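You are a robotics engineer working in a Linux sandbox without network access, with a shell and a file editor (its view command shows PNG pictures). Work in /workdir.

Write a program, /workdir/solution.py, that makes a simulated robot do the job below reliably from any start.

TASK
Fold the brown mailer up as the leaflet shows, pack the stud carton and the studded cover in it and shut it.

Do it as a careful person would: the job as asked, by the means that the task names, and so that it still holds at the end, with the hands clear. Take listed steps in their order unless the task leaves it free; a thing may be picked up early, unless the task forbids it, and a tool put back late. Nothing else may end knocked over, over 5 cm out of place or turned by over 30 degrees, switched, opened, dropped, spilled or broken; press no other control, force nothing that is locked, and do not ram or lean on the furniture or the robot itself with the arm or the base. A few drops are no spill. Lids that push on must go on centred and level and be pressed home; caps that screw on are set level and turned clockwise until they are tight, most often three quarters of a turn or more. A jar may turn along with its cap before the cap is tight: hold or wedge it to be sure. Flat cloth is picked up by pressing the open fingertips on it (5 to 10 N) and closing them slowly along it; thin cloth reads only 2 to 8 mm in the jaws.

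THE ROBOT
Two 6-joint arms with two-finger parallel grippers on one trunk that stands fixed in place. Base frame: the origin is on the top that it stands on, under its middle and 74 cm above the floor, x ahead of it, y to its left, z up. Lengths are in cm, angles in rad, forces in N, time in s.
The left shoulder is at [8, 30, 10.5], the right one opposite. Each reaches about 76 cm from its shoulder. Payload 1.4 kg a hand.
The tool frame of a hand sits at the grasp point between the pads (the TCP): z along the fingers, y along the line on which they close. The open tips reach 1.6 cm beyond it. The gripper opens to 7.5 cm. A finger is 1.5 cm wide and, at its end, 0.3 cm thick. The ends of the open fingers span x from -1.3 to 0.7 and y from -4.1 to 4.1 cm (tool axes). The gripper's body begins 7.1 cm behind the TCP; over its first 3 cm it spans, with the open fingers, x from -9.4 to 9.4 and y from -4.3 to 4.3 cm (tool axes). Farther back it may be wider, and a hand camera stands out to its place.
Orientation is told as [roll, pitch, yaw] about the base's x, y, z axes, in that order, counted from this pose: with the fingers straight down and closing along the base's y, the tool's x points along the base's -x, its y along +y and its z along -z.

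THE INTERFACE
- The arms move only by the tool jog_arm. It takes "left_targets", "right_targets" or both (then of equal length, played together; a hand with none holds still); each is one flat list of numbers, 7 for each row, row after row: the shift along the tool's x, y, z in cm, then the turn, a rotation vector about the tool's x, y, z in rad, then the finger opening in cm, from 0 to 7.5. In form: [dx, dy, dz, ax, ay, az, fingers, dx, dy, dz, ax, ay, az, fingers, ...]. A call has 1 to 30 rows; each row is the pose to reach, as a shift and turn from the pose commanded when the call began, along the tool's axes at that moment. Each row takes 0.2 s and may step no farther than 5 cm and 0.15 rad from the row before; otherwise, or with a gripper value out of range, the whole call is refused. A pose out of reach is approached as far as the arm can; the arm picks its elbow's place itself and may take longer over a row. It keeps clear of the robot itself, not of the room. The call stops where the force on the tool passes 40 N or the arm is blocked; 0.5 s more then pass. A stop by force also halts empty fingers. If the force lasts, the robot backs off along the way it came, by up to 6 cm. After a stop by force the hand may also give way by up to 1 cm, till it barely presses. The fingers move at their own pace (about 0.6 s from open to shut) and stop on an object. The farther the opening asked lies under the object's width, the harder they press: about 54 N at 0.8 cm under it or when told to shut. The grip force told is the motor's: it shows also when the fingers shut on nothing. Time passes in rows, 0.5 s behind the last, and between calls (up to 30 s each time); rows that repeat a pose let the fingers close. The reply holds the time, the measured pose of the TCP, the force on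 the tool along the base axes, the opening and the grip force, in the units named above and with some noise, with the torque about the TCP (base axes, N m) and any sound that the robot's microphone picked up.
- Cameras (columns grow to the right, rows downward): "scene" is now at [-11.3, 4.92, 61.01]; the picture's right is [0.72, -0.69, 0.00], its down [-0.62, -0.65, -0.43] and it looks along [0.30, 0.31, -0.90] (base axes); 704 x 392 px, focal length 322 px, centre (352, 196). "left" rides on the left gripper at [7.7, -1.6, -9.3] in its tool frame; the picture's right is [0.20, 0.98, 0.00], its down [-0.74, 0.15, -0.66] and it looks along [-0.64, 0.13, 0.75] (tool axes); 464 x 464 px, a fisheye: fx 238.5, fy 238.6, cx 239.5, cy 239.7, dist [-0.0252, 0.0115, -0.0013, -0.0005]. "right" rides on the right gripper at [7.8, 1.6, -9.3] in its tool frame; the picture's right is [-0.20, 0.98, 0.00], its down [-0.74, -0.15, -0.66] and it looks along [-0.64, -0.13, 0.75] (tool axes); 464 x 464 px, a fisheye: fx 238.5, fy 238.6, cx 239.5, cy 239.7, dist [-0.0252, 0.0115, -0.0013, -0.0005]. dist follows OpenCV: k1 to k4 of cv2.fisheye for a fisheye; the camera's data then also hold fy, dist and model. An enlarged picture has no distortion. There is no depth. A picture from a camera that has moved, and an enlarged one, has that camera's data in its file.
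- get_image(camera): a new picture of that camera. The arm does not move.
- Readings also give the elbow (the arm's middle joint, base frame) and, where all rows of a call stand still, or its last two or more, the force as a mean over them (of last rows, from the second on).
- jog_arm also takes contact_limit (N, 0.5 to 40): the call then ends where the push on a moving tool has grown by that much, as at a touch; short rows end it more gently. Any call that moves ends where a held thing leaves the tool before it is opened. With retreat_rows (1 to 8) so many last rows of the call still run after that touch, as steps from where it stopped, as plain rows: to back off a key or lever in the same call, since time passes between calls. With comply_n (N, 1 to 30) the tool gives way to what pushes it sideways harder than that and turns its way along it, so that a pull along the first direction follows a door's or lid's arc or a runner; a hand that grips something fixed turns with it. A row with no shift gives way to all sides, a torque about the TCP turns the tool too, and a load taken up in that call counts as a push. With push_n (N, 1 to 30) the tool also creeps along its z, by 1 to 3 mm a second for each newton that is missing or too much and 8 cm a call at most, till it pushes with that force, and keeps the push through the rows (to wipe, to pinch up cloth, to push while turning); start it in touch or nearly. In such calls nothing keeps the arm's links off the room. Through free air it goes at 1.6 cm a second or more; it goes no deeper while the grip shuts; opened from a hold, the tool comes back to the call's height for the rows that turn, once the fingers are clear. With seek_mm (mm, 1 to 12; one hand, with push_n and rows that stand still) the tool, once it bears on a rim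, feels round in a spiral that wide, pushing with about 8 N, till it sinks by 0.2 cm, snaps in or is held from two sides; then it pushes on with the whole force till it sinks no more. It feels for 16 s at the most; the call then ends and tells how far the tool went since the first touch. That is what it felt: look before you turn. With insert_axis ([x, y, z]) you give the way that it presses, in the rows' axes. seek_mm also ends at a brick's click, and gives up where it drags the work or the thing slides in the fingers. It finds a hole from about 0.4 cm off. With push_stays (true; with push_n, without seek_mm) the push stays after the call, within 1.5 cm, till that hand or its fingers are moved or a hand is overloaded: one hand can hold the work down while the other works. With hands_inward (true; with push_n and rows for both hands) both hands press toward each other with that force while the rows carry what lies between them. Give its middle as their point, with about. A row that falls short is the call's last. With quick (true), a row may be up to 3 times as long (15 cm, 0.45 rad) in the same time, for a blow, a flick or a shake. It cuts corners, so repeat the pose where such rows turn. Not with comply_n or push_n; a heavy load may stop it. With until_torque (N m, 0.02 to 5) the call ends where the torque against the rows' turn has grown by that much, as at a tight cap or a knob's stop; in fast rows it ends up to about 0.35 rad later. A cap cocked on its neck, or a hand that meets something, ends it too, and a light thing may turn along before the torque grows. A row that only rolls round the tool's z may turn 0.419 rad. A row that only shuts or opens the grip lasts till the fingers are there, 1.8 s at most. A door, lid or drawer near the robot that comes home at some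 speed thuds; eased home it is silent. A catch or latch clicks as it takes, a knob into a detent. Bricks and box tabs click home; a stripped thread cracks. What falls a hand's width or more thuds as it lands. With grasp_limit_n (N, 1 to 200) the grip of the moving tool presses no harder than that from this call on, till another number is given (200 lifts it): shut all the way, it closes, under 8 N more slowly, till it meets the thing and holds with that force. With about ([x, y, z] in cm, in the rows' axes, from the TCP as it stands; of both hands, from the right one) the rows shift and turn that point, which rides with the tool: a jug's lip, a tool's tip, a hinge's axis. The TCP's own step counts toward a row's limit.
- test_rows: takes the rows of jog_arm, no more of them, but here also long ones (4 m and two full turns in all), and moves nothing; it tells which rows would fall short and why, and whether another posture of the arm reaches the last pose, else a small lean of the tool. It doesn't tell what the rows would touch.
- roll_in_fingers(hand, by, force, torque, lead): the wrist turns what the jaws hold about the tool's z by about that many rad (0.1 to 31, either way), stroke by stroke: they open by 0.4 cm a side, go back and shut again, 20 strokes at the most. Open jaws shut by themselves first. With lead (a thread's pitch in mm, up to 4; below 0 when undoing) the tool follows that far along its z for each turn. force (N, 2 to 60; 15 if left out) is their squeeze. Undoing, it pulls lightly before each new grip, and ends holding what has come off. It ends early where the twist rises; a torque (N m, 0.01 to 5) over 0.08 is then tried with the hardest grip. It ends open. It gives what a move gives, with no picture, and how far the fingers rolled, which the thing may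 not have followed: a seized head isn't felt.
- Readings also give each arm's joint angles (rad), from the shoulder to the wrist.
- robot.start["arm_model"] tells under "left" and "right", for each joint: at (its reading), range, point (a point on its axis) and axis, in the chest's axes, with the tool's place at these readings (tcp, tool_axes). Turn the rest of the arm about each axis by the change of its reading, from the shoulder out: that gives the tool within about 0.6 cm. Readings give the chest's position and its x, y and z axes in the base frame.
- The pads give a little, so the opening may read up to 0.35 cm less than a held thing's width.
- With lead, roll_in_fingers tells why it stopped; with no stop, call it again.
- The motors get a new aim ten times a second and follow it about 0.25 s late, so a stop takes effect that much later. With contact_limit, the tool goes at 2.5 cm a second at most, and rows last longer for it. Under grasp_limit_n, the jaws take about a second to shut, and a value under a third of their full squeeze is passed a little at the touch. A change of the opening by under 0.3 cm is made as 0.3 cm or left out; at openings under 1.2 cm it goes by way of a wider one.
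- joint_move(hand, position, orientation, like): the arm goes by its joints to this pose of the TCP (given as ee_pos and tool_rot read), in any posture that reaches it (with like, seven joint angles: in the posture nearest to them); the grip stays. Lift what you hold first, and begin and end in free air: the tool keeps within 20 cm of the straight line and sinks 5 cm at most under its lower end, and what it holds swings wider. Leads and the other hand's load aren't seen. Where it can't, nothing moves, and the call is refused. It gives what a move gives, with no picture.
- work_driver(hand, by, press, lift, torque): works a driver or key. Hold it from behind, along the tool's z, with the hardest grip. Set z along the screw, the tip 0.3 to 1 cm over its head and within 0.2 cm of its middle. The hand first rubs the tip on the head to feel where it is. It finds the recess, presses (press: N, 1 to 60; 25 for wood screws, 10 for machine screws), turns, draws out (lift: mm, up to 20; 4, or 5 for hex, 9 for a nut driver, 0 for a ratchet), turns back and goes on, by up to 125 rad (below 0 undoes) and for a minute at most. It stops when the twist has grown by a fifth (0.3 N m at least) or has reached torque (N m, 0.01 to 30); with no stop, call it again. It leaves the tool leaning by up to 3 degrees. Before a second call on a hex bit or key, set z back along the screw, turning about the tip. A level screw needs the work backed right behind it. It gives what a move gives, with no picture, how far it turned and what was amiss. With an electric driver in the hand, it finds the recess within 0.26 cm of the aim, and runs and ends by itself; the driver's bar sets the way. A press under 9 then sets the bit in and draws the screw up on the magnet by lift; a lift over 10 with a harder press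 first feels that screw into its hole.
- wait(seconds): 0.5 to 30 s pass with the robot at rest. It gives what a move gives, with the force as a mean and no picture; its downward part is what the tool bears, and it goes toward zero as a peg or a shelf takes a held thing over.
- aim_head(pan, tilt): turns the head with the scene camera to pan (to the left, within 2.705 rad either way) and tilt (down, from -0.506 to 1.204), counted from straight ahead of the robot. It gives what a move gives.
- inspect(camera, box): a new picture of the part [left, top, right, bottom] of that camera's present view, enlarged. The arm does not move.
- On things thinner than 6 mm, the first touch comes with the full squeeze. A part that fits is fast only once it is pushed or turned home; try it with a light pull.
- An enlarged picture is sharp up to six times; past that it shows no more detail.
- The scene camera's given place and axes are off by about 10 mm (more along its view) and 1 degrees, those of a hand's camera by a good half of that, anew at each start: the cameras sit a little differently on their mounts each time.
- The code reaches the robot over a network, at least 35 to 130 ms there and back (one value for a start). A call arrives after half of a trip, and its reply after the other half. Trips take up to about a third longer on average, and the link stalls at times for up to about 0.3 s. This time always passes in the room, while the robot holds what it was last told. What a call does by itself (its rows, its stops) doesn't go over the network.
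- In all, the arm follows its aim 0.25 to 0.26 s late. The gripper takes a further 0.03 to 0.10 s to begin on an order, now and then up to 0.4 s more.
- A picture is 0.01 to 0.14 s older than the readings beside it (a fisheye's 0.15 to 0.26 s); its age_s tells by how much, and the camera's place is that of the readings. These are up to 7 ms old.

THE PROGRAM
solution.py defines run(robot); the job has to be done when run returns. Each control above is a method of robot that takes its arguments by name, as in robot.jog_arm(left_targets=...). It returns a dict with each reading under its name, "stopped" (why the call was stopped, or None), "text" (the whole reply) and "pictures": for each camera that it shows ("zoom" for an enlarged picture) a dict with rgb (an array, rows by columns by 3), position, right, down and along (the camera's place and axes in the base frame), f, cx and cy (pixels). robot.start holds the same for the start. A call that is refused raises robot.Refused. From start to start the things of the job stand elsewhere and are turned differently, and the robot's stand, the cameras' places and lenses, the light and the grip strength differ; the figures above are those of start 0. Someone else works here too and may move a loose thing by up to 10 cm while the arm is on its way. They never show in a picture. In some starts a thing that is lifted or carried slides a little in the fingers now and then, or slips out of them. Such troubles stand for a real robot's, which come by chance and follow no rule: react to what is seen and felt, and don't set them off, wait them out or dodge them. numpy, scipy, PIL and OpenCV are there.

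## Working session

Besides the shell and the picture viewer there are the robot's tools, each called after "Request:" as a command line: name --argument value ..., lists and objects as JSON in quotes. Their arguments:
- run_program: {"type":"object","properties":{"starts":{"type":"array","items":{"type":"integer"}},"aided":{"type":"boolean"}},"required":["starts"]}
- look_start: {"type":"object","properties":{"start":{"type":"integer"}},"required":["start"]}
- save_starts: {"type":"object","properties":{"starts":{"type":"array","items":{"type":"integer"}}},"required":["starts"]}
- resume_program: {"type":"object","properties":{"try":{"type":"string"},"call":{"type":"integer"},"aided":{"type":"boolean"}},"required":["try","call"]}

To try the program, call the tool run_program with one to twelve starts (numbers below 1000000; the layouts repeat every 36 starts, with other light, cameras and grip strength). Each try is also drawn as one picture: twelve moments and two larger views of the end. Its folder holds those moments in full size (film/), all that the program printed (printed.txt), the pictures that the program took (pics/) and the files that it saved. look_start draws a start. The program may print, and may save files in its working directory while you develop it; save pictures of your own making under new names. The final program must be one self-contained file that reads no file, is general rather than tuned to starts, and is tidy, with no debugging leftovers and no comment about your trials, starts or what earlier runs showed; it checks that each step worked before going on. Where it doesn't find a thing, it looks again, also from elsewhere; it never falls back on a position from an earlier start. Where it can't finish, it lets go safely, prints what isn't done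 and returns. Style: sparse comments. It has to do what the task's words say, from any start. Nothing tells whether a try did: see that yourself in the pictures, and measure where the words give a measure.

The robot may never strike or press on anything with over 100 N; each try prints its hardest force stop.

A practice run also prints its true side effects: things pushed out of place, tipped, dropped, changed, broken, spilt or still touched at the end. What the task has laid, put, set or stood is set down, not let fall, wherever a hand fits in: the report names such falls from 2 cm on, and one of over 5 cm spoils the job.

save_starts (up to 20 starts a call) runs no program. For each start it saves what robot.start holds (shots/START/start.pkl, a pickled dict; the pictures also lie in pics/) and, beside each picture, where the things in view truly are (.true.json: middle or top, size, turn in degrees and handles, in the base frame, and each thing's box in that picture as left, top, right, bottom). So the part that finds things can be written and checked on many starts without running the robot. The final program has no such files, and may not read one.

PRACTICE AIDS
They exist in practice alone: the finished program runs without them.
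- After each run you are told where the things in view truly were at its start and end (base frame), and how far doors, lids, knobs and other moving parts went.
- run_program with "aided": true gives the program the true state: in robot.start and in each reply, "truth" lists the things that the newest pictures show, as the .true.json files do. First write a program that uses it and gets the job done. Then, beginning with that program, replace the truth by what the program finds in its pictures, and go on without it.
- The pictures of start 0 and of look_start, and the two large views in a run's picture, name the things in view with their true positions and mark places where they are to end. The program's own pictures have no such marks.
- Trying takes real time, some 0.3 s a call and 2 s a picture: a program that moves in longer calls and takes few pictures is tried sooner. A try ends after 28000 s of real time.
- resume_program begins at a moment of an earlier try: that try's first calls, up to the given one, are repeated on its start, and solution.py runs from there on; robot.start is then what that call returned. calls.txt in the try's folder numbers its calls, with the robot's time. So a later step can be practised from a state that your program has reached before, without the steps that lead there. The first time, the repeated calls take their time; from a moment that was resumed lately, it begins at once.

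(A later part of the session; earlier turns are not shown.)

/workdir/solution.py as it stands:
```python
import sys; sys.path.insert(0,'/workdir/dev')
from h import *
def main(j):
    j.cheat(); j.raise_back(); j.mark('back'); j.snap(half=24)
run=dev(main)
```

```bash
cd /workdir; cat src/10_core.py src/15_box.py
```

```text
"""Folds the roll-end mailer, packs the carton and the cover in it and shuts it."""
import re

import cv2
import numpy as np
from scipy.optimize import least_squares
from scipy.spatial.distance import cdist
from scipy.spatial.transform import Rotation

UP = np.array([0.0, 0.0, 1.0])
DOWN = np.diag([-1.0, 1.0, -1.0])
TIP = np.array([0.15, 0.0, 1.6])  # fingertips in the tool frame; all poses below are of this point
JOINTS = [0, 1, 3, 4, 5, 6]
FRICTION_LAG = np.radians([0.25, 0.45, 0.6, 0.3, 0.45, 0.4])
OPEN = 7.5
TRUNK_RADIUS = 4.8
TOUCH = 0.4  # cm a row while meeting something hard
FINGER_BALLS = [(-0.25, 0.15, -0.5, 0.5), (-0.8, 0.3, -1.7, 0.9), (-0.5, 0.6, -3.5, 1.0), (-2.5, 0.6, -3.5, 1.0),
                (-4.3, 0.8, -5.2, 1.2), (-0.9, 1.0, -5.2, 1.4), (-1, 1.6, -7.2, 1.8), (-4, 1.6, -7.2, 1.7),
                (-7, 1.4, -7.5, 1.5), (-9.3, 1.4, -7.8, 1.4)]
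HAND_BALLS = np.array([*((x, y, -9.5, 1.7) for x in (-1, -4.6, -8.3) for y in (-2.9, 0, 2.9)), (-8.5, 0, -11.5, 1.8),
                       (-4.6, 0, -12, 3.1), (-4.6, 0, -15, 3.1), (0, -0.6, -13.8, 1), (2.5, -0.9, -13.5, 1),
                       (5, -1.3, -13.1, 1), (8.2, -1.7, -12.4, 2.1)])


class Failed(Exception):
    pass


def turn(vector):
    return Rotation.from_rotvec(vector).as_matrix()


def turn_of(matrix):
    return Rotation.from_matrix(matrix).as_rotvec()


def rx(deg):
    return turn([np.radians(deg), 0, 0])


def ry(deg):
    return turn([0, np.radians(deg), 0])


def rz(deg):
    return turn([0, 0, np.radians(deg)])


def sin(deg):
    return np.sin(np.radians(deg))


def cos(deg):
    return np.cos(np.radians(deg))


def bearing(v):
    return np.degrees(np.arctan2(v[1], v[0]))


def wrap(deg, period=360):
    return (deg + period / 2) % period - period / 2


def norm(v):
    return np.linalg.norm(v, axis=-1)


def unit(v):
    v = np.asarray(v, float)
    return v / (norm(v)[..., None] + 1e-12)


def vec(*values):
    return np.array(values, float)


def between(key, table):
    """Interpolates a table of rows of numbers."""
    return [np.interp(key, list(table), column) for column in zip(*table.values())]


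class Arm:
    """Kinematics of one arm. `fit` holds joint offsets, base error and camera mount error."""

    PRIOR = np.r_[0.01, 0.01, 0.015, [0.035] * 3, 0.7, 0.7, 0.3, [0.012] * 3, [0.5] * 3, [0.008] * 3]

    def __init__(self, name, start):
        model, chest = start["arm_model"][name], np.array(start["chest position"])
        self.name = name
        self.side = 1 if name == "left" else -1
        self.zero = np.array(model["at"])[JOINTS]
        self.limits = np.array(model["range"])[JOINTS].T + [[0.02], [-0.02]]
        self.easy = np.clip(self.limits, [-1.3, -0.6, 0.8, -1.3, 0.5, -2], [1.3, 1.3, 2.8, 1.5, 2.6, 2])
        self.points = np.array(model["point"])[JOINTS] + chest
        self.axes = unit(np.array(model["axis"])[JOINTS])
        self.R0 = turn(turn_of(np.array(model["tool_axes"]).T))
        self.p0 = np.array(model["tcp"]) + chest + self.R0 @ TIP
        self.base = self.points[0] * [1, 1, 0]
        self.fit = np.zeros(18)
        self.opening = OPEN
        self.sync(start)

    def angles(self, reply):
        return np.array(reply[self.name + "_joint angles"])[JOINTS]

    def reading(self, reply):
        R = Rotation.from_euler("xyz", reply[self.name + "_tool_rot"]).as_matrix() @ DOWN
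        return np.array(reply[self.name + "_ee_pos"]) + R @ TIP, R

    def sync(self, reply):
        self.q = self.angles(reply)
        self.lead = np.zeros(6)
        self.commanded = self.reading(reply)

    def chain(self, q):
        R, t, points, axes = np.eye(3), np.zeros(3), [], []
        for point, axis, step in zip(self.points, self.axes, turn(self.axes * (q - self.zero)[:, None])):
            points.append(R @ point + t)
            axes.append(R @ axis)
            R = R @ step
            t = points[-1] - R @ point
        return R @ self.p0 + t, R @ self.R0, np.array(points), np.array(axes)

    def pose(self, q=None):
        p, R, _, _ = self.chain((self.q if q is None else q) + self.fit[:6])
        lean = turn(self.fit[9:12])
        return lean @ (p - self.base) + self.base + self.fit[6:9], lean @ R

    def balls(self, q=None, opening=None):
        """The arm's shape as spheres: rows of x, y, z and radius."""
        p, R, (_, shoulder, elbow, wrist, _, roll), axes = self.chain((self.q if q is None else q) + self.fit[:6])
        knee = elbow + 0.06 * (wrist - elbow) + 0.22 * np.cross(wrist - elbow, axes[2])
        hub = roll + 3.7 * axes[5]
        half = (self.opening if opening is None else opening) / 2
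        fingers = [(x, side * (y + half), z, r) for x, y, z, r in FINGER_BALLS for side in (1, -1)]
        hand = np.vstack([fingers, HAND_BALLS * [1, self.side, 1, 1]])
        hand[:, :3] = p + hand[:, :3] @ R.T
        links = [(shoulder, elbow, 3.8, 7), (elbow - 1.5 * axes[2], knee - axes[2], 4.2, 2),
                 (elbow + 1.5 * axes[2], knee + axes[2], 4.2, 2), (knee, wrist, 3.9, 8), (wrist, hub, 3.9, 3),
                 (hub, hub + 8 * axes[4], 3.7, 4)]
        balls = np.vstack([hand] + [np.linspace([*a, r], [*b, r], count) for a, b, r, count in links])
        return balls + [*self.fit[6:9], 0]

    def solve(self, p, R, q=None):
        """Joint readings at which the fingertips truly have this pose, and the miss in cm."""
        lean = turn(self.fit[9:12]).T
        p, R = lean @ (p - self.base - self.fit[6:9]) + self.base, lean @ R
        if q is None:
            q = vec(-np.radians(bearing(p - self.base)), 0.4, 1.5, 1.0, 1.57, 0)
        for _ in range(40):
            at, At, points, axes = self.chain(q + self.fit[:6])
            miss = np.r_[p - at, 20 * turn_of(R @ At.T)]
            if norm(miss) < 0.01:
                break
            J = np.vstack([np.cross(axes, at - points).T, 20 * axes.T])
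            step = J.T @ np.linalg.solve(J @ J.T + np.eye(6), miss)
            q = np.clip(q + step * min(1, 0.5 / np.abs(step).max()), *self.limits)
        return q, norm(miss)

    def line(self, q, goal, count):
        """Joint rows along the straight line from q to the goal pose."""
        p, R = self.pose(q)
        swing, rows = turn_of(R.T @ goal[1]), []
        for f in np.arange(1, count + 1) / count:
            q, miss = self.solve(p + f * (goal[0] - p), R @ turn(f * swing), q)
            if miss > 1.5:
                raise Failed(f"the {self.name} arm cannot reach {np.round(goal[0], 1)}")
            rows.append(q)
        return rows

    def targets(self, rows):
        """jog_arm numbers for these rows; each joint is led by what friction makes it lag."""
        p0, R0 = self.commanded
        numbers = []
        for q, opening in rows:
            self.lead = np.clip(self.lead + 2 * (q - self.q), -FRICTION_LAG, FRICTION_LAG)
            self.q, self.opening = q, float(np.clip(opening, 0, OPEN))
            self.commanded = p, R = self.chain(q + self.lead)[:2]
            numbers += [*(R0.T @ (p - R @ TIP - p0) + TIP), *turn_of(R0.T @ R), self.opening]
        return [round(float(x), 5) for x in numbers]


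class Rig:
    """Both arms and the cameras, in one calibrated frame."""

    HEAD_PRIOR = np.r_[1.5, 0.7, 0.7, [0.015] * 3]

    def __init__(self, robot):
        self.robot = robot
        self.last = robot.start
        self.left, self.right = self.arms = Arm("left", robot.start), Arm("right", robot.start)
        self.head_fit = np.zeros(6)

    def call(self, control, **arguments):
        reply = getattr(self.robot, control)(**arguments)
        self.last = {**self.last, **reply, "pictures": None}
        return reply

    def where(self, arm):
        return arm.pose(arm.angles(self.last))

    def gap(self, arm):
        return self.last[arm.name + "_opening"]

    def play(self, rows, hold=0, **options):
        """Plays {arm: [(joints, opening), ...]}. Card that shifts in the jaws stops a call; the rest then follows."""
        total, done = max(len(r) for r in rows.values()) + hold, 0
        rows = {arm: r + r[-1:] * (total - len(r)) for arm, r in rows.items()}
        while done < total:
            targets = {arm.name + "_targets": arm.targets(r[done:done + 30]) for arm, r in rows.items()}
            reply = self.call("jog_arm", **targets, **options)
            stopped = reply["stopped"] or "out of reach" * ("out of reach" in reply["text"])
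            if not stopped:
                done += 30
                continue
            for arm in rows:
                arm.sync(self.last)
            row = re.search(r"row (\d+).*left the tool", stopped)
            if not row:
                raise Failed(f"a move ended early ({stopped})")
            done += int(row[1])

    def go(self, ways, step=1.5, hold=0, **options):
        """Moves {arm: [(place, axes, opening[, step]), ...]} on straight lines, the arms in step."""
        rows = {arm: [(arm.q, arm.opening)] for arm in ways}
        for i in range(max(len(way) for way in ways.values())):
            goals = {arm: way[min(i, len(way) - 1)] for arm, way in ways.items()}
            count = 1
            for arm, goal in goals.items():
                p, R = arm.pose(rows[arm][-1][0])
                pace = (*goal, step)[3]
                count = max(count, norm(goal[0] - p) / pace, abs(goal[2] - rows[arm][-1][1]) / (2 * pace),
                            norm(turn_of(R.T @ goal[1])) / min(0.1, 0.1 * pace))
            count = int(np.ceil(count - 0.01))
            for arm, goal in goals.items():
                q, opening = rows[arm][-1]
                rows[arm] += zip(arm.line(q, goal, count), np.linspace(opening, goal[2], count + 1)[1:])
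        self.play({arm: r[1:] for arm, r in rows.items()}, hold, **options)

    def room(self, balls, others):
        """How far these spheres stay from other spheres, the table, the trunk and the leaflet."""
        trunk = norm(balls[:, :2]) - TRUNK_RADIUS
        nearest = np.min([(cdist(balls[:, :3], others[:, :3]) - others[:, 3]).min(1),
                          balls[:, 2], trunk, balls[:, 0] + 4 + 0.3 * balls[:, 2]], 0)
        return (nearest - balls[:, 3]).min()

    def joint_rows(self, arm, a, b):
        poses = [arm.pose(q) for q in np.linspace(a, b, 7)]
        count = max(max(norm(p - P) / 3.5, norm(turn_of(r.T @ R)) / 0.11) for (p, r), (P, R) in zip(poses, poses[1:]))
        return list(np.linspace(a, b, int(6 * count) + 2)[1:])

    def route(self, arm, goal, opening):
        """Joint rows to the goal through free air, by way of other postures if need be."""
        other = self.right if arm is self.left else self.left
        others = np.vstack([other.balls() + [0, 0, 0, 1], self.obstacles()])

        def room(q):
            return min(self.room(arm.balls(q, width), others) for width in {opening, arm.opening})

        ends = [(q, room(q) - 0.3) for q in (arm.q, goal)]

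        def free(a, b):
            count = int(np.abs(b - a).max() / 0.05) + 2
            postures = np.linspace(a, b, count)[np.argsort(np.arange(count) * 0.618 % 1)[::-1]]
            return all(room(q) > min(2, *(r + 3 * np.abs(q - end).max() for end, r in ends)) for q in postures)

        way, random = [arm.q, goal], np.random.default_rng(0)
        for spread in np.linspace(0.1, 0.9, 1500):
            if all(free(a, b) for a, b in zip(way, way[1:])):
                return [(q, opening) for a, b in zip(way, way[1:]) for q in self.joint_rows(arm, a, b)]
            shares = np.sort(random.uniform(0, 1, (1 + (spread > 0.25), 1)), 0)
            detour = random.normal(0, spread, 6) + random.normal(0, spread / 3, (len(shares), 6))
            way = [arm.q, *np.clip(arm.q + shares * (goal - arm.q) + detour, *arm.easy), goal]
        raise Failed(f"no free way was found for the {arm.name} arm")

    def swing(self, goals):
        """Moves {arm: (place, axes, opening)} through free air, one arm after the other."""
        for arm, (p, R, opening, *_) in goals.items():
            q, miss = arm.solve(p, R)
            if miss > 1.5:
                raise Failed(f"the {arm.name} arm cannot reach {np.round(p, 1)}")
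            if np.abs(q - arm.q).max() > 0.01 or opening != arm.opening:
                self.play({arm: self.route(arm, q, opening)})

    def shifted(self, arm, by, opening=None):
        p, R = arm.pose()
        return p + by, R, arm.opening if opening is None else opening

    def aim(self, point):
        offset = point - vec(-10, 0, 61)
        tilt = np.arctan2(-offset[2], norm(offset[:2]))
        self.call("aim_head", pan=float(np.radians(bearing(offset))), tilt=float(min(tilt, 1.2)))

    def picture(self, camera="scene", box=None):
        if box is None:
            data = self.call("get_image", camera=camera)["pictures"][camera]
        else:
            data = self.call("inspect", camera=camera, box=[int(b) for b in box])["pictures"]["zoom"]
        view = View(data, camera, self.last)
        view.p, view.R = self.camera_pose(view)
        return view

    def camera_pose(self, view):
        p, R = view.told
        if view.camera == "scene":
            pan, tilt = np.degrees(view.reply["head pan, tilt"])
            head = rz(pan) @ ry(tilt)
            return p + head @ self.head_fit[:3], turn(head @ self.head_fit[3:]) @ R
        arm = getattr(self, view.camera)
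        read_p, read_R = arm.reading(view.reply)
        true_p, true_R = arm.pose(arm.angles(view.reply))
        return (true_p + true_R @ (read_R.T @ (p - read_p) + arm.fit[12:15]),
                true_R @ turn(arm.fit[15:]) @ read_R.T @ R)



THICK = 0.3


def blank_panels():
    """Name: parent, a point and the direction of its crease, and its outline on the flat blank.

    X runs from the floor's middle toward the lid, Y to the left. Paired panels are named (kind, side).
    """
    def both(*points):
        return [*points, *((x, -y) for x, y in points[::-1])]

    ear = [(12.05, 10.5), (11.8, 13.74), (10.46, 16.24), (6.88, 16.24), (6.48, 15.85), (6.48, 10.5)]
    panels = {
        "floor": (None, (0, 0), (0, 1), both((-6.15, 10.83), (6.15, 10.83))),
        "front": ("floor", (-6.15, 0), (0, 1), both((-12.28, 10.5), (-6.15, 10.5))),
        "back": ("floor", (6.15, 0), (0, -1), both((6.15, 10.5), (12.24, 10.5))),
        "lid": ("back", (12.24, 0), (0, -1), both((12.24, 9.7), (24.26, 9.7))),
        "flap": ("lid", (24.26, 0), (0, -1), both((24.26, 9.22), (27.5, 9.22), (28.6, 8.93), (29.4, 8.12), (29.7, 7)))}
    for side in (1, -1):
        for kind, parent, y, outline in [
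                ("front ear", "front", 10.5, [(-x, y) for x, y in ear]),
                ("back ear", "back", 10.5, ear),
                ("outer", "floor", 10.83, [(-6.24, 10.83), (-6.24, 16.94), (6.24, 16.94), (6.24, 10.83)]),
                ("top", ("outer", side), 16.94, [(-5.9, 16.94), (-5.9, 17.6), (5.9, 17.6), (5.9, 16.94)]),
                ("inner", ("top", side), 17.6, [(-5.88, 17.6), (-5.67, 23.5), (5.67, 23.5), (5.88, 17.6)]),
                ("wing", "lid", 9.7, [(12.6, 9.7), (12.75, 10.67), (13.35, 11.8), (14.25, 12.7), (15.9, 13.85),
                                      (17.65, 14.85), (21.8, 14.85), (23.62, 9.7)])]:
            panels[kind, side] = parent, (0, side * y), (side, 0), [(x, side * y) for x, y in outline]
    return panels


PANELS = blank_panels()


def placed(points, place):
    """Points of a thing's own frame in the base frame; place is x, y and yaw in degrees."""
    return np.asarray(points, float) @ rz(place[2]).T + vec(place[0], place[1], 0)


def lifted(points, z=0.0):
    return np.c_[points, np.full(len(points), z)]


def panel_frames(place, folds):
    """For each panel the turn and shift that carry it from the flat blank to where it is."""
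    frames = {None: (rz(place[2]), vec(place[0], place[1], 0))}
    turns = turn([np.radians(folds.get(name, 0)) * vec(*axis, 0) for name, (_, _, axis, _) in PANELS.items()])
    for (name, (parent, point, _, _)), step in zip(PANELS.items(), turns):
        (R, t), point = frames[parent], vec(*point, THICK / 2)
        frames[name] = R @ step, t + R @ (point - step @ point)
    return frames


def panel_points(outline, spacing=1.4):
    """Points that cover a convex outline."""
    outline = np.array(outline)
    rim = np.vstack([np.linspace(a, b, int(norm(b - a) / spacing) + 1, endpoint=False)
                     for a, b in zip(outline, np.roll(outline, -1, 0))])
    return lifted(np.vstack([rim + share * (rim.mean(0) - rim) for share in (0, 0.35, 0.7)]), THICK / 2)


PANEL_POINTS = {name: panel_points(panel[3]) for name, panel in PANELS.items()}
```

```bash
cd /workdir; cat src/20_vision.py src/40_job.py
```

```text
class View:
    """A picture with its camera; the columns of R are right, down and along."""

    def __init__(self, data, camera, reply):
        self.camera, self.reply = camera, reply
        self.rgb = np.asarray(data["rgb"])
        self.told = np.array(data["position"]), turn(turn_of(np.c_[data["right"], data["down"], data["along"]]))
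        self.p, self.R = self.told
        self.f = vec(data["f"], data.get("fy", data["f"]))
        self.centre = vec(data["cx"], data["cy"])
        self.dist = np.array(data["dist"]) if data.get("model") == "fisheye" else None
        colour = self.rgb.astype(np.float32) + 4
        self.light = colour.mean(2)
        warmth = np.log(colour[..., 0] / colour[..., 2])
        grey = (self.light > 70) & (self.light < 245) & (np.abs(warmth) < 0.25)
        self.warmth = warmth - (np.median(warmth[grey]) if grey.sum() > 500 else 0)
        self.card = np.clip(self.warmth / 0.4, 0, 1) * np.clip((self.light - 40) / 60, 0, 1)

    def project(self, points, nudge=np.zeros(6)):
        local = (points - self.p - nudge[:3]) @ turn(nudge[3:]) @ self.R
        if self.dist is None:
            scale = 1 / np.maximum(local[..., 2], 1e-3)
        else:
            radius = norm(local[..., :2])
            angle = np.arctan2(radius, local[..., 2])
            scale = angle * np.polyval(np.r_[self.dist[::-1], 1], angle ** 2) / np.maximum(radius, 1e-9)
        return self.centre + self.f * local[..., :2] * scale[..., None]

    def sees(self, pixels, margin=1):
        return np.all((pixels > margin) & (pixels < np.array(self.rgb.shape[1::-1]) - margin), -1)


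def sample(image, pixels):
    grid = np.clip(pixels - 0.5, -9, 9999).astype(np.float32)
    return cv2.remap(image, grid[..., 0], grid[..., 1], cv2.INTER_LINEAR)


# Half of the blank's outline: X from the floor's middle toward the lid, Y sideways.
OUTLINE = np.array([
    (-12.28, 1.05), (-12.28, 10.52), (-12.05, 10.52), (-11.8, 13.74), (-10.46, 16.24), (-6.88, 16.24),
    (-6.48, 15.85), (-6.24, 16.0), (-6.24, 16.94), (-5.9, 16.94), (-5.67, 23.5), (-4.5, 23.5), (-4.3, 23.8),
    (-2.3, 23.8), (-2.1, 23.5), (2.1, 23.5), (2.3, 23.8), (4.3, 23.8), (4.5, 23.5), (5.67, 23.5), (5.9, 16.94),
    (6.24, 16.94), (6.24, 16.0), (6.48, 15.85), (6.88, 16.24), (10.46, 16.24), (11.8, 13.74), (12.0, 10.7),
    (12.4, 10.6), (12.75, 10.67), (13.35, 11.8), (14.25, 12.7), (15.9, 13.85), (17.65, 14.85), (21.8, 14.85),
    (23.62, 9.7), (24.26, 9.7), (24.4, 9.22), (27.5, 9.22), (28.6, 8.93), (29.4, 8.12), (29.7, 7.0), (29.7, 0)])
BLANK = np.vstack([OUTLINE, OUTLINE[::-1] * [1, -1]])


def rim_points(polygon, spacing=0.6):
    """Points along the longer sides of a clockwise polygon, with their outward normals."""
    points, normals = [], []
    for a, b in zip(polygon, polygon[1:]):
        count, along = int(norm(b - a) / spacing), unit(b - a)
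        points += [a + (b - a) * (i + 0.5) / count for i in range(count)]
        normals += [(-along[1], along[0])] * count
    return np.array(points), np.array(normals)


def find_blank(views):
    """Rough place of the flat blank by matching its shape in a plan view, and the match's quality."""
    xs, ys = np.arange(-40, 90.0), np.arange(-95, 95.0)
    ground = np.dstack([*np.meshgrid(xs, ys), np.full((len(ys), len(xs)), THICK)])
    votes = np.zeros(ground.shape[:2], np.float32)
    for view in views:
        pixels = view.project(ground)
        votes += (sample(view.light, pixels) > 70) * np.sign(sample(view.card, pixels) - 0.5)
    votes = np.clip(votes, -0.5, 1)
    best = 0, 0, None
    for yaw in range(0, 360, 3):
        shape = np.zeros((71, 71), np.uint8)
        corners = placed(lifted(BLANK), (35, 35, yaw))[:, :2]
        cv2.fillPoly(shape, [np.int32(corners * 16)], 1, shift=4)
        pattern = 2 * np.float32(shape) - cv2.dilate(shape, np.ones((7, 7), np.uint8))
        _, score, _, (i, j) = cv2.minMaxLoc(cv2.matchTemplate(votes, pattern / int(shape.sum()), cv2.TM_CCORR))
        if score > best[0]:
            visible = (votes[j:j + 71, i:i + 71][shape > 0] != 0).mean()
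            best = score, score / max(visible, 0.6), vec(xs[i + 35], ys[j + 35], yaw)
    return best[1:]


def card_edges(view, points, normals, nudge, reach):
    """Where the card ends in the picture, searched across each given piece of its edge."""
    pixels = view.project(points, nudge)
    along = unit(view.project(points + 0.05 * np.cross(normals, UP), nudge) - pixels)
    across = along[:, ::-1] * [1, -1]
    across *= np.sign(((view.project(points + 0.05 * normals, nudge) - pixels) * across).sum(1))[:, None]
    steps = np.arange(-reach - 3, reach + 3.01, 0.5)
    lines = pixels[:, None] + steps[:, None] * across[:, None]
    drop = cv2.filter2D(sample(view.card, lines), -1, np.float32([[1, 1, 1, 1, 0, -1, -1, -1, -1]]) / 4)[:, 6:-6]
    steps = steps[6:-6]
    score = drop * (sample(view.light, lines)[:, 12:] > 65) * (1 - 0.3 * np.abs(steps) / reach)
    rows, i = np.arange(len(points)), score.argmax(1)
    good = (score[rows, i] > 0.45) & (i > 0) & (i < len(steps) - 1)
    i = np.clip(i, 1, len(steps) - 2)
    a, b, c = drop[rows, i - 1], drop[rows, i], drop[rows, i + 1]
    offset = steps[i] + 0.5 * np.clip(0.5 * (a - c) / np.minimum(a - 2 * b + c, -1e-6), -1, 1)
    return pixels + offset[:, None] * across, across, good


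def sight_blank(view, place, reaches=(30, 20, 10, 5, 3, 3)):
    """The camera's pose in the flat blank's frame, with a weight matrix; None if it shows too little."""
    points, normals = rim_points(BLANK)
    points, normals = placed(lifted(points, THICK), place), lifted(normals) @ rz(place[2]).T
    points[:, 2] -= 0.6 * THICK * (((view.p - points) * normals).sum(1) > 0)
    nudge = np.zeros(6)
    for reach in reaches:
        found, across, good = card_edges(view, points, normals, nudge, reach)
        if good.sum() < 60:
            return None

        def misses(x):
            return np.r_[((view.project(points[good], x) - found[good]) * across[good]).sum(1),
                         x * np.repeat([0.1, 1], 3) * reach]

        fit = least_squares(misses, nudge, loss="cauchy", f_scale=max(0.5, reach / 6))
        nudge = fit.x
    if np.median(np.abs(fit.fun)) > 0.5:
        return None
    back = rz(-place[2])
    spread = np.linalg.inv(fit.jac.T @ fit.jac) + np.diag(np.repeat([0.04, 0.0015], 3) ** 2)
    weight = np.linalg.inv(np.linalg.cholesky(spread)) @ np.kron(np.eye(2), back.T)
    return back @ (view.p + nudge[:3] - vec(*place[:2], 0)), back @ turn(nudge[3:]) @ view.R, weight


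WORK_PLACE = vec(25.5, 0)


def upright(heading, lean=0.0, toward=0.0):
    """Fingers down with the camera looking along `heading`, the wrist leaning `lean` degrees `toward` a bearing."""
    return turn(np.radians(lean) * vec(-sin(toward), cos(toward), 0)) @ rz(heading) @ DOWN


def hand_hull(p, R):
    corners = [(x, y * side, z) for x, y, z in [(0, 4.1, 0), (-4.8, 4.3, -4.2), (-9.5, 4.3, -6.8), (9.3, 3.6, -9.9)]
               for side in (1, -1)]
    return p + np.array(corners) @ R.T


class Job(Rig):
    def __init__(self, robot):
        super().__init__(robot)
        self.places = []     # where the flat blank has lain
        self.sightings = []  # (view, index into places, camera pose on the blank)
        self.box = None
        self.folds = {}      # crease angles by panel
        self.things = {}     # places of what is to be packed

    def obstacles(self):
        balls = [vec(0, 0, 0, 0)[None]]
        if self.box is not None:
            frames = panel_frames(self.box, self.folds)
            balls += [lifted(points @ frames[name][0].T + frames[name][1], 0.2) for name, points in PANEL_POINTS.items()]
        return np.vstack(balls)

    def rest_pose(self, arm):
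        return vec(26, 46 * arm.side, 13), upright(20 * arm.side), OPEN

    def note_blank(self, view):
        sighting = sight_blank(view, self.places[-1])
        if sighting:
            self.sightings.append((view, len(self.places) - 1, sighting))
        return sighting is not None

    def calibrate(self):
        """Fits the arms, the cameras and the blank's places to all sightings of the flat blank."""
        prior = np.r_[Arm.PRIOR, Arm.PRIOR, self.HEAD_PRIOR]

        def misses(x):
            self.left.fit, self.right.fit, self.head_fit = np.split(x[:42] * prior, [18, 36])
            self.places = list(x[42:].reshape(-1, 3).copy())
            out = [x[:42]]
            for view, index, (p, R, weight) in self.sightings:
                place = self.places[index]
                at, At = self.camera_pose(view)
                back = rz(-place[2])
                out.append(weight @ np.r_[back @ (at - vec(*place[:2], 0)) - p, turn_of(back @ At @ R.T)])
            return np.concatenate(out)

        guess = np.r_[np.r_[self.left.fit, self.right.fit, self.head_fit] / prior, np.ravel(self.places)]
        self.res = misses(least_squares(misses, guess, loss="soft_l1", f_scale=2, ftol=1e-3, max_nfev=12).x)
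        self.box = self.places[-1]

    def locate_blank(self):
        """Finds the flat blank with the head camera, near its last place first."""
        spots = [vec(20, 25, 0), vec(20, -25, 0), vec(30, 0, 0), vec(15, 55, 0), vec(15, -55, 0)]
        if self.box is not None:
            spots.insert(0, placed((6, 0, 0), self.box))
        views = []
        for spot in spots:
            self.aim(spot)
            views.append(self.picture())
            score, place = find_blank(views)
            self.log("blank", score, place)
            if score > 0.8:
                self.places.append(place)
                if sum(self.note_blank(view) for view in views):
                    return self.calibrate()
                self.places.pop()
        raise Failed("the flat mailer was not found")

    def rest(self, *arms):
        self.swing({arm: self.rest_pose(arm) for arm in arms or self.arms})

    def survey(self, arm, count):
        """Looks at the flat blank with a hand camera from varied postures."""
        random, middle = np.random.default_rng(len(self.sightings)), placed((4, 0, 0), self.box)
        for _ in range(3000):
            p = middle + random.uniform([-12, -30, 7], [16, 30, 14])
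            R = upright(bearing(middle - p) + random.uniform(-50, 50), random.uniform(0, 55), random.uniform(0, 360))
            eye, sight = p + R @ [7.5, 0, -11], R @ [-0.64, 0, 0.77]
            if unit(middle - eye) @ sight < cos(30) or not 15 < norm(p - arm.base) < 42:
                continue
            q, miss = arm.solve(p, R)
            if miss > 0.05 or not 0.5 < np.abs(q - arm.q).max() < 1.8:
                continue
            swept = np.vstack([hand_hull(*arm.pose(x)) for x in np.linspace(arm.q, q, 8)])
            if swept[:, 2].min() < 4.5 or swept[:, 0].min() < 9 or norm((swept - arm.base)[:, :2]).min() < 10:
                continue
            self.swing({arm: (p, R, OPEN)})
            self.call("wait", seconds=0.5)
            self.note_blank(self.picture(arm.name))
            count -= 1
            if not count:
                break
        self.go({arm: [self.shifted(arm, 2 * UP)]})
        self.rest(arm)

    def drag(self, touches, goal):
        """Slides the blank toward a place, pressing on it at {arm: point of the blank}."""
        def at(arm, place, z, step=1.5):
            p = placed(touches[arm], place) + z * UP
            return p, upright(0.7 * bearing(p - arm.base)), 0, step

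        self.swing({arm: at(arm, self.box, 5) for arm in touches})
        self.go({arm: [at(arm, self.box, 1), at(arm, self.box, -0.7, TOUCH),
                       *(at(arm, place, -0.7) for place in np.linspace(self.box, goal, 7)[1:])] for arm in touches})
        for _ in range(2):  # friction makes the soft arms trail
            self.go({arm: [self.shifted(arm, np.clip((at(arm, goal, 0)[0] - self.where(arm)[0]) * [1, 1, 0], -3, 3))]
                     for arm in touches})
            for arm in touches: self.rep(arm)
        self.go({arm: [at(arm, goal, -0.7), at(arm, goal, 5)] for arm in touches})
        self.rest(*touches)
        self.box = goal
        self.locate_blank()
        self.show(f"{goal} {self.box}")

    def square_blank(self):
        """Brings the blank between the arms, lid away. Strokes overshoot, as the fingers slip and trail."""
        spots = [vec(x, y, 0) * side for x, y in [(9.3, 12.3), (0, 14.5), (-9.3, 12.3)] for side in (1, -1)]
        for _ in range(16):
            x, y, yaw = self.box
            swing = wrap(-yaw - 100) + 100
            shift = WORK_PLACE - self.box[:2]
            if norm(shift) < 1.5 and abs(swing) < 5:
                return
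            if norm(shift) > 5:
                shift[1] *= shift[0] < 4  # first out from the leaflet's foot
                shift = 1.1 * shift + 1.5 * unit(shift)
                self.drag({self.left if y > 0 else self.right: (3, 0, 0)}, self.box + [*shift, 0])
                continue
            swing = np.clip(1.3 * swing + np.clip(3 * swing, -10, 10), -100, 100)
            spot = min(spots, key=lambda p: abs(wrap(bearing(p) + yaw + 0.2 * swing - 90)))
            begin = wrap(bearing(spot) + yaw - 90)
            self.drag({arm: arm.side * spot for arm in self.arms},
                      self.box + [*(1.5 * shift), np.clip(swing, -72 - begin, 72 - begin)])
        raise Failed("the mailer could not be laid square")
```

```bash
cd /workdir; cat src/50_fold.py dev/h.py dev/dry.py dev/last.sh
```

```text
    def on(self, arm, point, axes, opening=0.0, step=1.5, finger=0):
        """A pose told for the left hand in the box's frame, mirrored for the right hand.

        With `finger` (1 or -1) the point is the tip of the finger on that side of the tool's y.
        """
        mirror, spin = np.diag([1.0, arm.side, 1.0]), rz(self.box[2])
        middle = vec(*point) - finger * opening / 2 * axes[:, 1]
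        return placed(mirror @ middle, self.box), spin @ mirror @ axes @ mirror, opening, step

    def press(self, arm, x, y, axes, opening=0.0, above=8):
        """Holds the box down by a panel that lies on the table."""
        self.swing({arm: self.on(arm, (x, y, above), axes, opening)})
        self.go({arm: [self.on(arm, (x, y, 1), axes, opening), self.on(arm, (x, y, -1.8), axes, opening, TOUCH)]})

    def leave(self, arm, by):
        self.go({arm: [self.shifted(arm, rz(self.box[2]) @ (vec(*by) * [1, arm.side, 1]))]}, step=2.5)
        self.rest(arm)

    def pry(self, hand, at, width, angle=40):
        """Lifts a flat panel by friction on its edge, so that it stays raised enough to get under it.

        at(out, z, lean, step) is the outer fingertip's pose, `out` counted from the panel's crease.
        """
        self.swing({hand: at(width + 0.9, 2.5, 9)})
        for _ in range(6):
            self.go({hand: [at(width + 0.9, 0.8, 9), at(width + 0.9, -0.3, 9, TOUCH), at(width - 3, -0.6, 9, TOUCH)]})
            self.tip(hand, -1, "in")
            self.go({hand: [at(width * cos(a) - 2.8, width * sin(a) - 0.4, 9 - 0.35 * a, 0.3)
                            for a in np.linspace(0, angle, 5)[1:]]})
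            lag = (self.where(hand)[0] - hand.pose()[0]) @ (at(1, 0, 0)[0] - at(0, 0, 0)[0])
            self.show(f"lag {lag:.2f}")
            self.go({hand: [at(width + 0.9, width * sin(angle), 0)]})
            if lag > 1.2:  # the edge still held the finger back
                break
        self.show("pried")

    def find_table_edge(self):
        """Feels for the table's far edge with light taps beside the blank."""
        def at(x, z, step=1.5):
            return vec(x, self.box[1] - 21, z), upright(10, 25, 190), 0, step

        near, far = self.box[0] + 6, self.box[0] + 30
        self.swing({self.right: at((near + far) / 2, 4)})
        while far - near > 1:
            x = (near + far) / 2
            self.go({self.right: [at(x, 1.5), at(x, -1.2, TOUCH)]})
            self.rep(self.right)
            near, far = (near, x) if self.where(self.right)[0][2] < -0.7 else (x, far)
            self.go({self.right: [at(x, 1.5)]})
        self.leave(self.right, (0, 0, 4))
        return near - 0.5

    def clasp(self, arm, name, point, heading, folds, opening=0.0, step=1.0, flip=1):
        """The pose with the jaws on both faces of a panel, one pad against its outer face."""
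        R, t = panel_frames((0, 0, 0), folds)[name]
        along = vec(cos(heading), sin(heading), 0)
        axes = R @ np.c_[flip * np.cross(UP, along), flip * UP, along]
        return self.on(arm, R @ vec(*point, THICK / 2) + t, axes, opening, step, -flip)

    def raise_front(self):
        """Tips the blank over the table's edge to get hold of the front wall, and creases that wall."""
        hand, helper = self.left, self.right

        def wall(angle, opening=0.0, shift=(0, 0, 0), step=1.0):
            p, *rest = self.clasp(hand, "front", (-9.3, 6.5), -30, {"front": angle}, opening, step)
            return p + rz(self.box[2]) @ shift, *rest

        def flap(z, step=1.5):
            return self.on(helper, (27, 1, z), upright(-30, 35, 150), 0, step)

        pivot = self.edge - self.box[0]
        self.swing({helper: flap(4), hand: wall(66, OPEN, (-5.6, 0, 1))})
        self.go({hand: [wall(66, OPEN, (-5.6, 0, -2.4))], helper: [flap(1)]})
        self.go({helper: [flap(THICK - 5 * (27 - pivot) / (12.3 + pivot), 0.3)]})
        self.show("tipped"); self.snap(half=20)
        self.go({hand: [wall(50, OPEN, (-1.4, 0, -2), 0.6)]})
        self.go({helper: [flap(0, 0.3), flap(5)]})
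        self.show("on pad"); self.snap(half=20)
        self.go({hand: [wall(50, 3, (-1.2, 0, -1.2), 0.3), wall(50, 0, (0, 0, 0.3), 0.2)]}, hold=3)
        self.tip(hand, 0, "gripped"); self.snap(half=20)
        self.rest(helper)
        self.go({hand: [wall(angle, 0, (0, 0, 0.3)) for angle in np.linspace(50, 146, 9)]})
        self.call("wait", seconds=6)
        self.tip(hand, 0, "over"); self.snap(half=20)
        self.go({hand: [wall(angle, 0, (0, 0, 0.3)) for angle in (125, 105, 85)]})
        self.box = vec(self.box[0], -2, 0)
        self.go({hand: [wall(83, 0, (0, 0, 0.3)), wall(83), wall(83, 3, (-1.5, 0, 0)), wall(83, 3, (-1.5, 2, 5))]})
        self.show("front")
        self.folds["front"] = 83
        self.rest(hand)

    def raise_back(self):
        """Lifts the overhanging flap to get hold of a back ear, and creases the back wall by that ear."""
        hand, helper, ear = self.left, self.right, ("back ear", 1)
        begin, end = self.box, vec(27, -9, 4)

        def wall(angle, bend, z, share=0.0, opening=0.0, out=0.0, step=1.0):
            self.box = begin + share * (end - begin)
            p, *rest = self.clasp(hand, ear, (9.6, 13.7), -115, {"back": angle, ear: bend}, opening, step, flip=-1)
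            return p + rz(self.box[2]) @ vec(0.4 * out, out, z), *rest

        def flap(y, z, lean=65, step=1.5):
            return self.on(helper, (26, y, z), upright(lean - 18, lean, 160 - 1.1 * lean), 0, step)

        self.swing({helper: flap(13, 4, 50), hand: wall(12, 45, 3, opening=6, out=6)})
        self.go({helper: [flap(12, -3, 60), flap(6.5, -3), flap(6.5, 6.5, step=0.6)], hand: [wall(12, 38, -2, opening=6, out=5)]})
        self.show("lifted"); self.snap(half=24)
        self.go({hand: [wall(12, 38, -2, opening=6, step=0.6)]})
        self.show("forked")
        self.go({hand: [wall(12, 38, -1.3, opening=3, step=0.3), wall(12, 38, 1.5, step=0.3)]}, hold=3)
        self.tip(hand, 0, "gripped"); self.snap(half=24)
        self.go({hand: [wall(35, 30, 2.3)]})
        self.show("35")
        self.folds["back"] = 35
        self.leave(helper, (0, 6, 0))
        for key in [(65, 22, 2.3), (90, 0, 2.6, 0.2), (115, -24, 1.6, 0.7), (132, -24, 0.5, 1), (148, -22, 0.3, 1)]:
            self.go({hand: [wall(*key)]})
            self.tip(hand, 0, key)
        self.call("wait", seconds=6)
        self.snap(half=24)
        self.go({hand: [wall(130, -26, 0.3, 1), wall(110, -30, 0.5, 0.7), wall(85, -30, 0.5, 0.3)]})
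        self.show("back at rest")
        self.go({hand: [self.shifted(hand, 0, 3)]})
        self.folds["back"] = 82
        self.leave(hand, (2, 4, 4))
        self.show("back")
import sys,glob,pickle,hashlib,os,time,traceback,importlib
sys.path.insert(0,'/workdir/dev')
_src=''.join(open(f).read() for f in sorted(glob.glob('/workdir/src/*.py')))
if not os.path.exists('/workdir/dev/sol.py') or open('/workdir/dev/sol.py').read()!=_src:
    open(f'/workdir/dev/sol.{os.getpid()}','w').write(_src); os.replace(f'/workdir/dev/sol.{os.getpid()}','/workdir/dev/sol.py')
sys.dont_write_bytecode=True; importlib.invalidate_caches()
import sol
from sol import *
np.set_printoptions(precision=2,suppress=True,linewidth=200)
SH={'front wall':'FW','back wall':'BW','left front ear':'lFE','right front ear':'rFE','left back ear':'lBE','right back ear':'rBE','left outer wall':'lOW','right outer wall':'rOW','left wall top':'lWT','right wall top':'rWT','left inner wall':'lIW','right inner wall':'rIW','lid':'LID','left lid wing':'lWG','right lid wing':'rWG','tuck flap':'FLAP','brown mailer':'box'}
PN={'FW':'front','BW':'back','LID':'lid','FLAP':'flap',**{c+a:(b,g) for c,g in(('l',1),('r',-1)) for a,b in dict(FE='front ear',BE='back ear',OW='outer',WT='top',IW='inner',WG='wing').items()}}
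def key(r): return hashlib.md5(repr([r['time'],list(r['left_joint angles']),list(r['right_joint angles'])]).encode()).hexdigest()[:12]
def _gs(s):
    return {k:v for k,v in s.__dict__.items() if not (isinstance(v,np.ndarray) and v.size>5000)}
View.__getstate__=_gs
class Dev(Job):
    def __init__(s,robot,state=None):
        if 'arm_model' in robot.start and robot.start['time']<0.5:
            super().__init__(robot); s.n=0; s.T={}; s.truth(robot.start)
        else:
            f=f'/workdir/states/{key(robot.start)}.pkl'
            if state or not os.path.exists(f):
                st=os.getcwd().split('start')[-1]
                c=[(abs(float(g.split('_')[-1][:-4])-robot.start['time']),-os.path.getmtime(g),g) for g in glob.glob(f'/workdir/states/s{st}_*.pkl')]
                f=min(c)[2]; print('nearest state',f,robot.start['time'])
            s.__dict__.update(pickle.load(open(f,'rb'))); s.robot=robot; s.last=robot.start
            for k in ('folds','things'): s.__dict__.setdefault(k,{})
            for a in s.arms: a.easy=np.clip(a.limits, [-1.3, -0.6, 0.8, -1.3, 0.5, -2], [1.3, 1.3, 2.8, 1.5, 2.6, 2])
    def truth(s,r):
        for t in r.get('truth') or []:
            n=t['name'].replace('brown mailer ',''); s.T[SH.get(n,n)]=t
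    def call(s,c,**a):
        s.n+=1; r=super().call(c,**a); s.truth(r)
        if r['stopped']: print(f'   [{s.n}] STOP',r['stopped'])
        elif c=='jog_arm':
            x=[l for l in r['text'].split('\n') if l and not l.startswith(('left_','right_','time','chest','head','left joint','right joint','stops so','hardest'))]
            if x and x!=getattr(s,'_x',None): print(f'   [{s.n}] TXT',str(x)[:400])
            s._x=x
        return r
    def cheat(s):
        s.box=s.tbox(); s.folds={v:s.T[k]['now'] for k,v in PN.items() if k in s.T}
    def play(s,rows,*a,**k):
        n=max(map(len,rows.values())); c=t=99
        for i in range(n):
            L,R=[x.balls(*rows[x][min(i,len(rows[x])-1)]) if x in rows else x.balls() for x in s.arms]
            c=min(c,(cdist(L[:,:3],R[:,:3])-L[:,3:]-R[:,3]).min()); B=np.vstack([L,R]); t=min(t,(norm(B[:,:2])-B[:,3]).min()-TRUNK_RADIUS)
        if c<1.5 or t<.5: print(f'   [{s.n+1}] TIGHT arms {c:.1f} trunk {t:.1f}')
        return super().play(rows,*a,**k)
    def log(s,*a): print(f'[{s.n}]',*a)
    def mark(s,tag):
        d={k:v for k,v in s.__dict__.items() if k not in('robot','last')}
        f=f'/workdir/states/{key(s.last)}.pkl'; pickle.dump(d,open(f,'wb'))
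        g=f"/workdir/states/s{os.getcwd().split('start')[-1]}_{s.last['time']}.pkl"
        if os.path.lexists(g): os.remove(g)
        os.symlink(f,g)
        s.show('MARK '+tag+' t=%.0f'%s.last['time'])
    def tbox(s):
        m=s.T['box']; return vec(*m['centre'][:2],wrap(m['yaw']+90))
    def show(s,tag=''):
        if 'box' not in s.T: return s.log(tag)
        m=s.T['box']
        s.log(tag,'box',s.tbox(),f"tilt {m['tilt']}" if m.get('tilt') else '',' '.join(f"{k}={s.T[k]['now']:.0f}" for k in SH.values() if k in s.T and abs(s.T[k].get('now',0))>=1.5))
    def rep(s,a):
        p,R=s.where(a); c,C=a.pose()
        print(f'     {a.name[0]} p',p,'dp',p-c,'dR',np.degrees(turn_of(R@C.T)).round(1),'F',s.last[a.name+'_ft_force'],'op',s.gap(a))
    def tip(s,a,f=0,tag=''):
        p,R=s.where(a); t=(p+a.side*f*R[:,1]*s.gap(a)/2-[*s.box[:2],0])@rz(s.box[2])*[1,a.side,1]
        s.show(f"{tag} tip {t} F{s.last[a.name+'_ft_force']} op {s.gap(a)}")
    def snap(s,P=None,half=14,tag=None):
        if not hasattr(s,'cam') or s.cam[0]!=list(s.last['head pan, tilt']): s.cam=list(s.last['head pan, tilt']),s.picture()
        v=s.cam[1]; P=placed((0,0,3),s.box) if P is None else np.array(P,float)
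        q=v.project(P); k=v.f[0]/((P-v.p)@v.R[:,2])*half
        z=s.picture(box=[max(0,q[0]-k*1.5),max(0,q[1]-k),min(704,q[0]+k*1.5),min(392,q[1]+k)]); s.save(z,tag); return z
    def save(s,v,tag=None):
        cv2.imwrite(f'v{s.n:03d}{tag or ""}.png',(v.rgb if isinstance(v,View) else v)[...,::-1])
def dev(f):
    def run(robot):
        sys.stdout=open('log.txt','w',buffering=1); j=Dev(robot)
        try: f(j)
        except Exception: print(traceback.format_exc()[-900:])
    return run
import sys; sys.path[:0]=['/workdir/dev','/workdir']
from fake import *
import solution
os.chdir('/tmp')
r,j=dry(**eval('dict(%s)'%(sys.argv[1] if len(sys.argv)>1 else '')))
try: solution.main(j)
finally: j.show('end')
cd /workdir; n=$(ls runs | sort -V | tail -1 | cut -d_ -f1)
for d in runs/${n}_*; do echo "== $d"; tail -n ${T:-70} $d/log.txt | cut -c1-260; done
f=$(ls runs/${n}_*/v*.png 2>/dev/null); [ -n "$f" ] && python3 dev/mont.py viz/a.png ${1:-3} ${2:-0.6} $f; true
```

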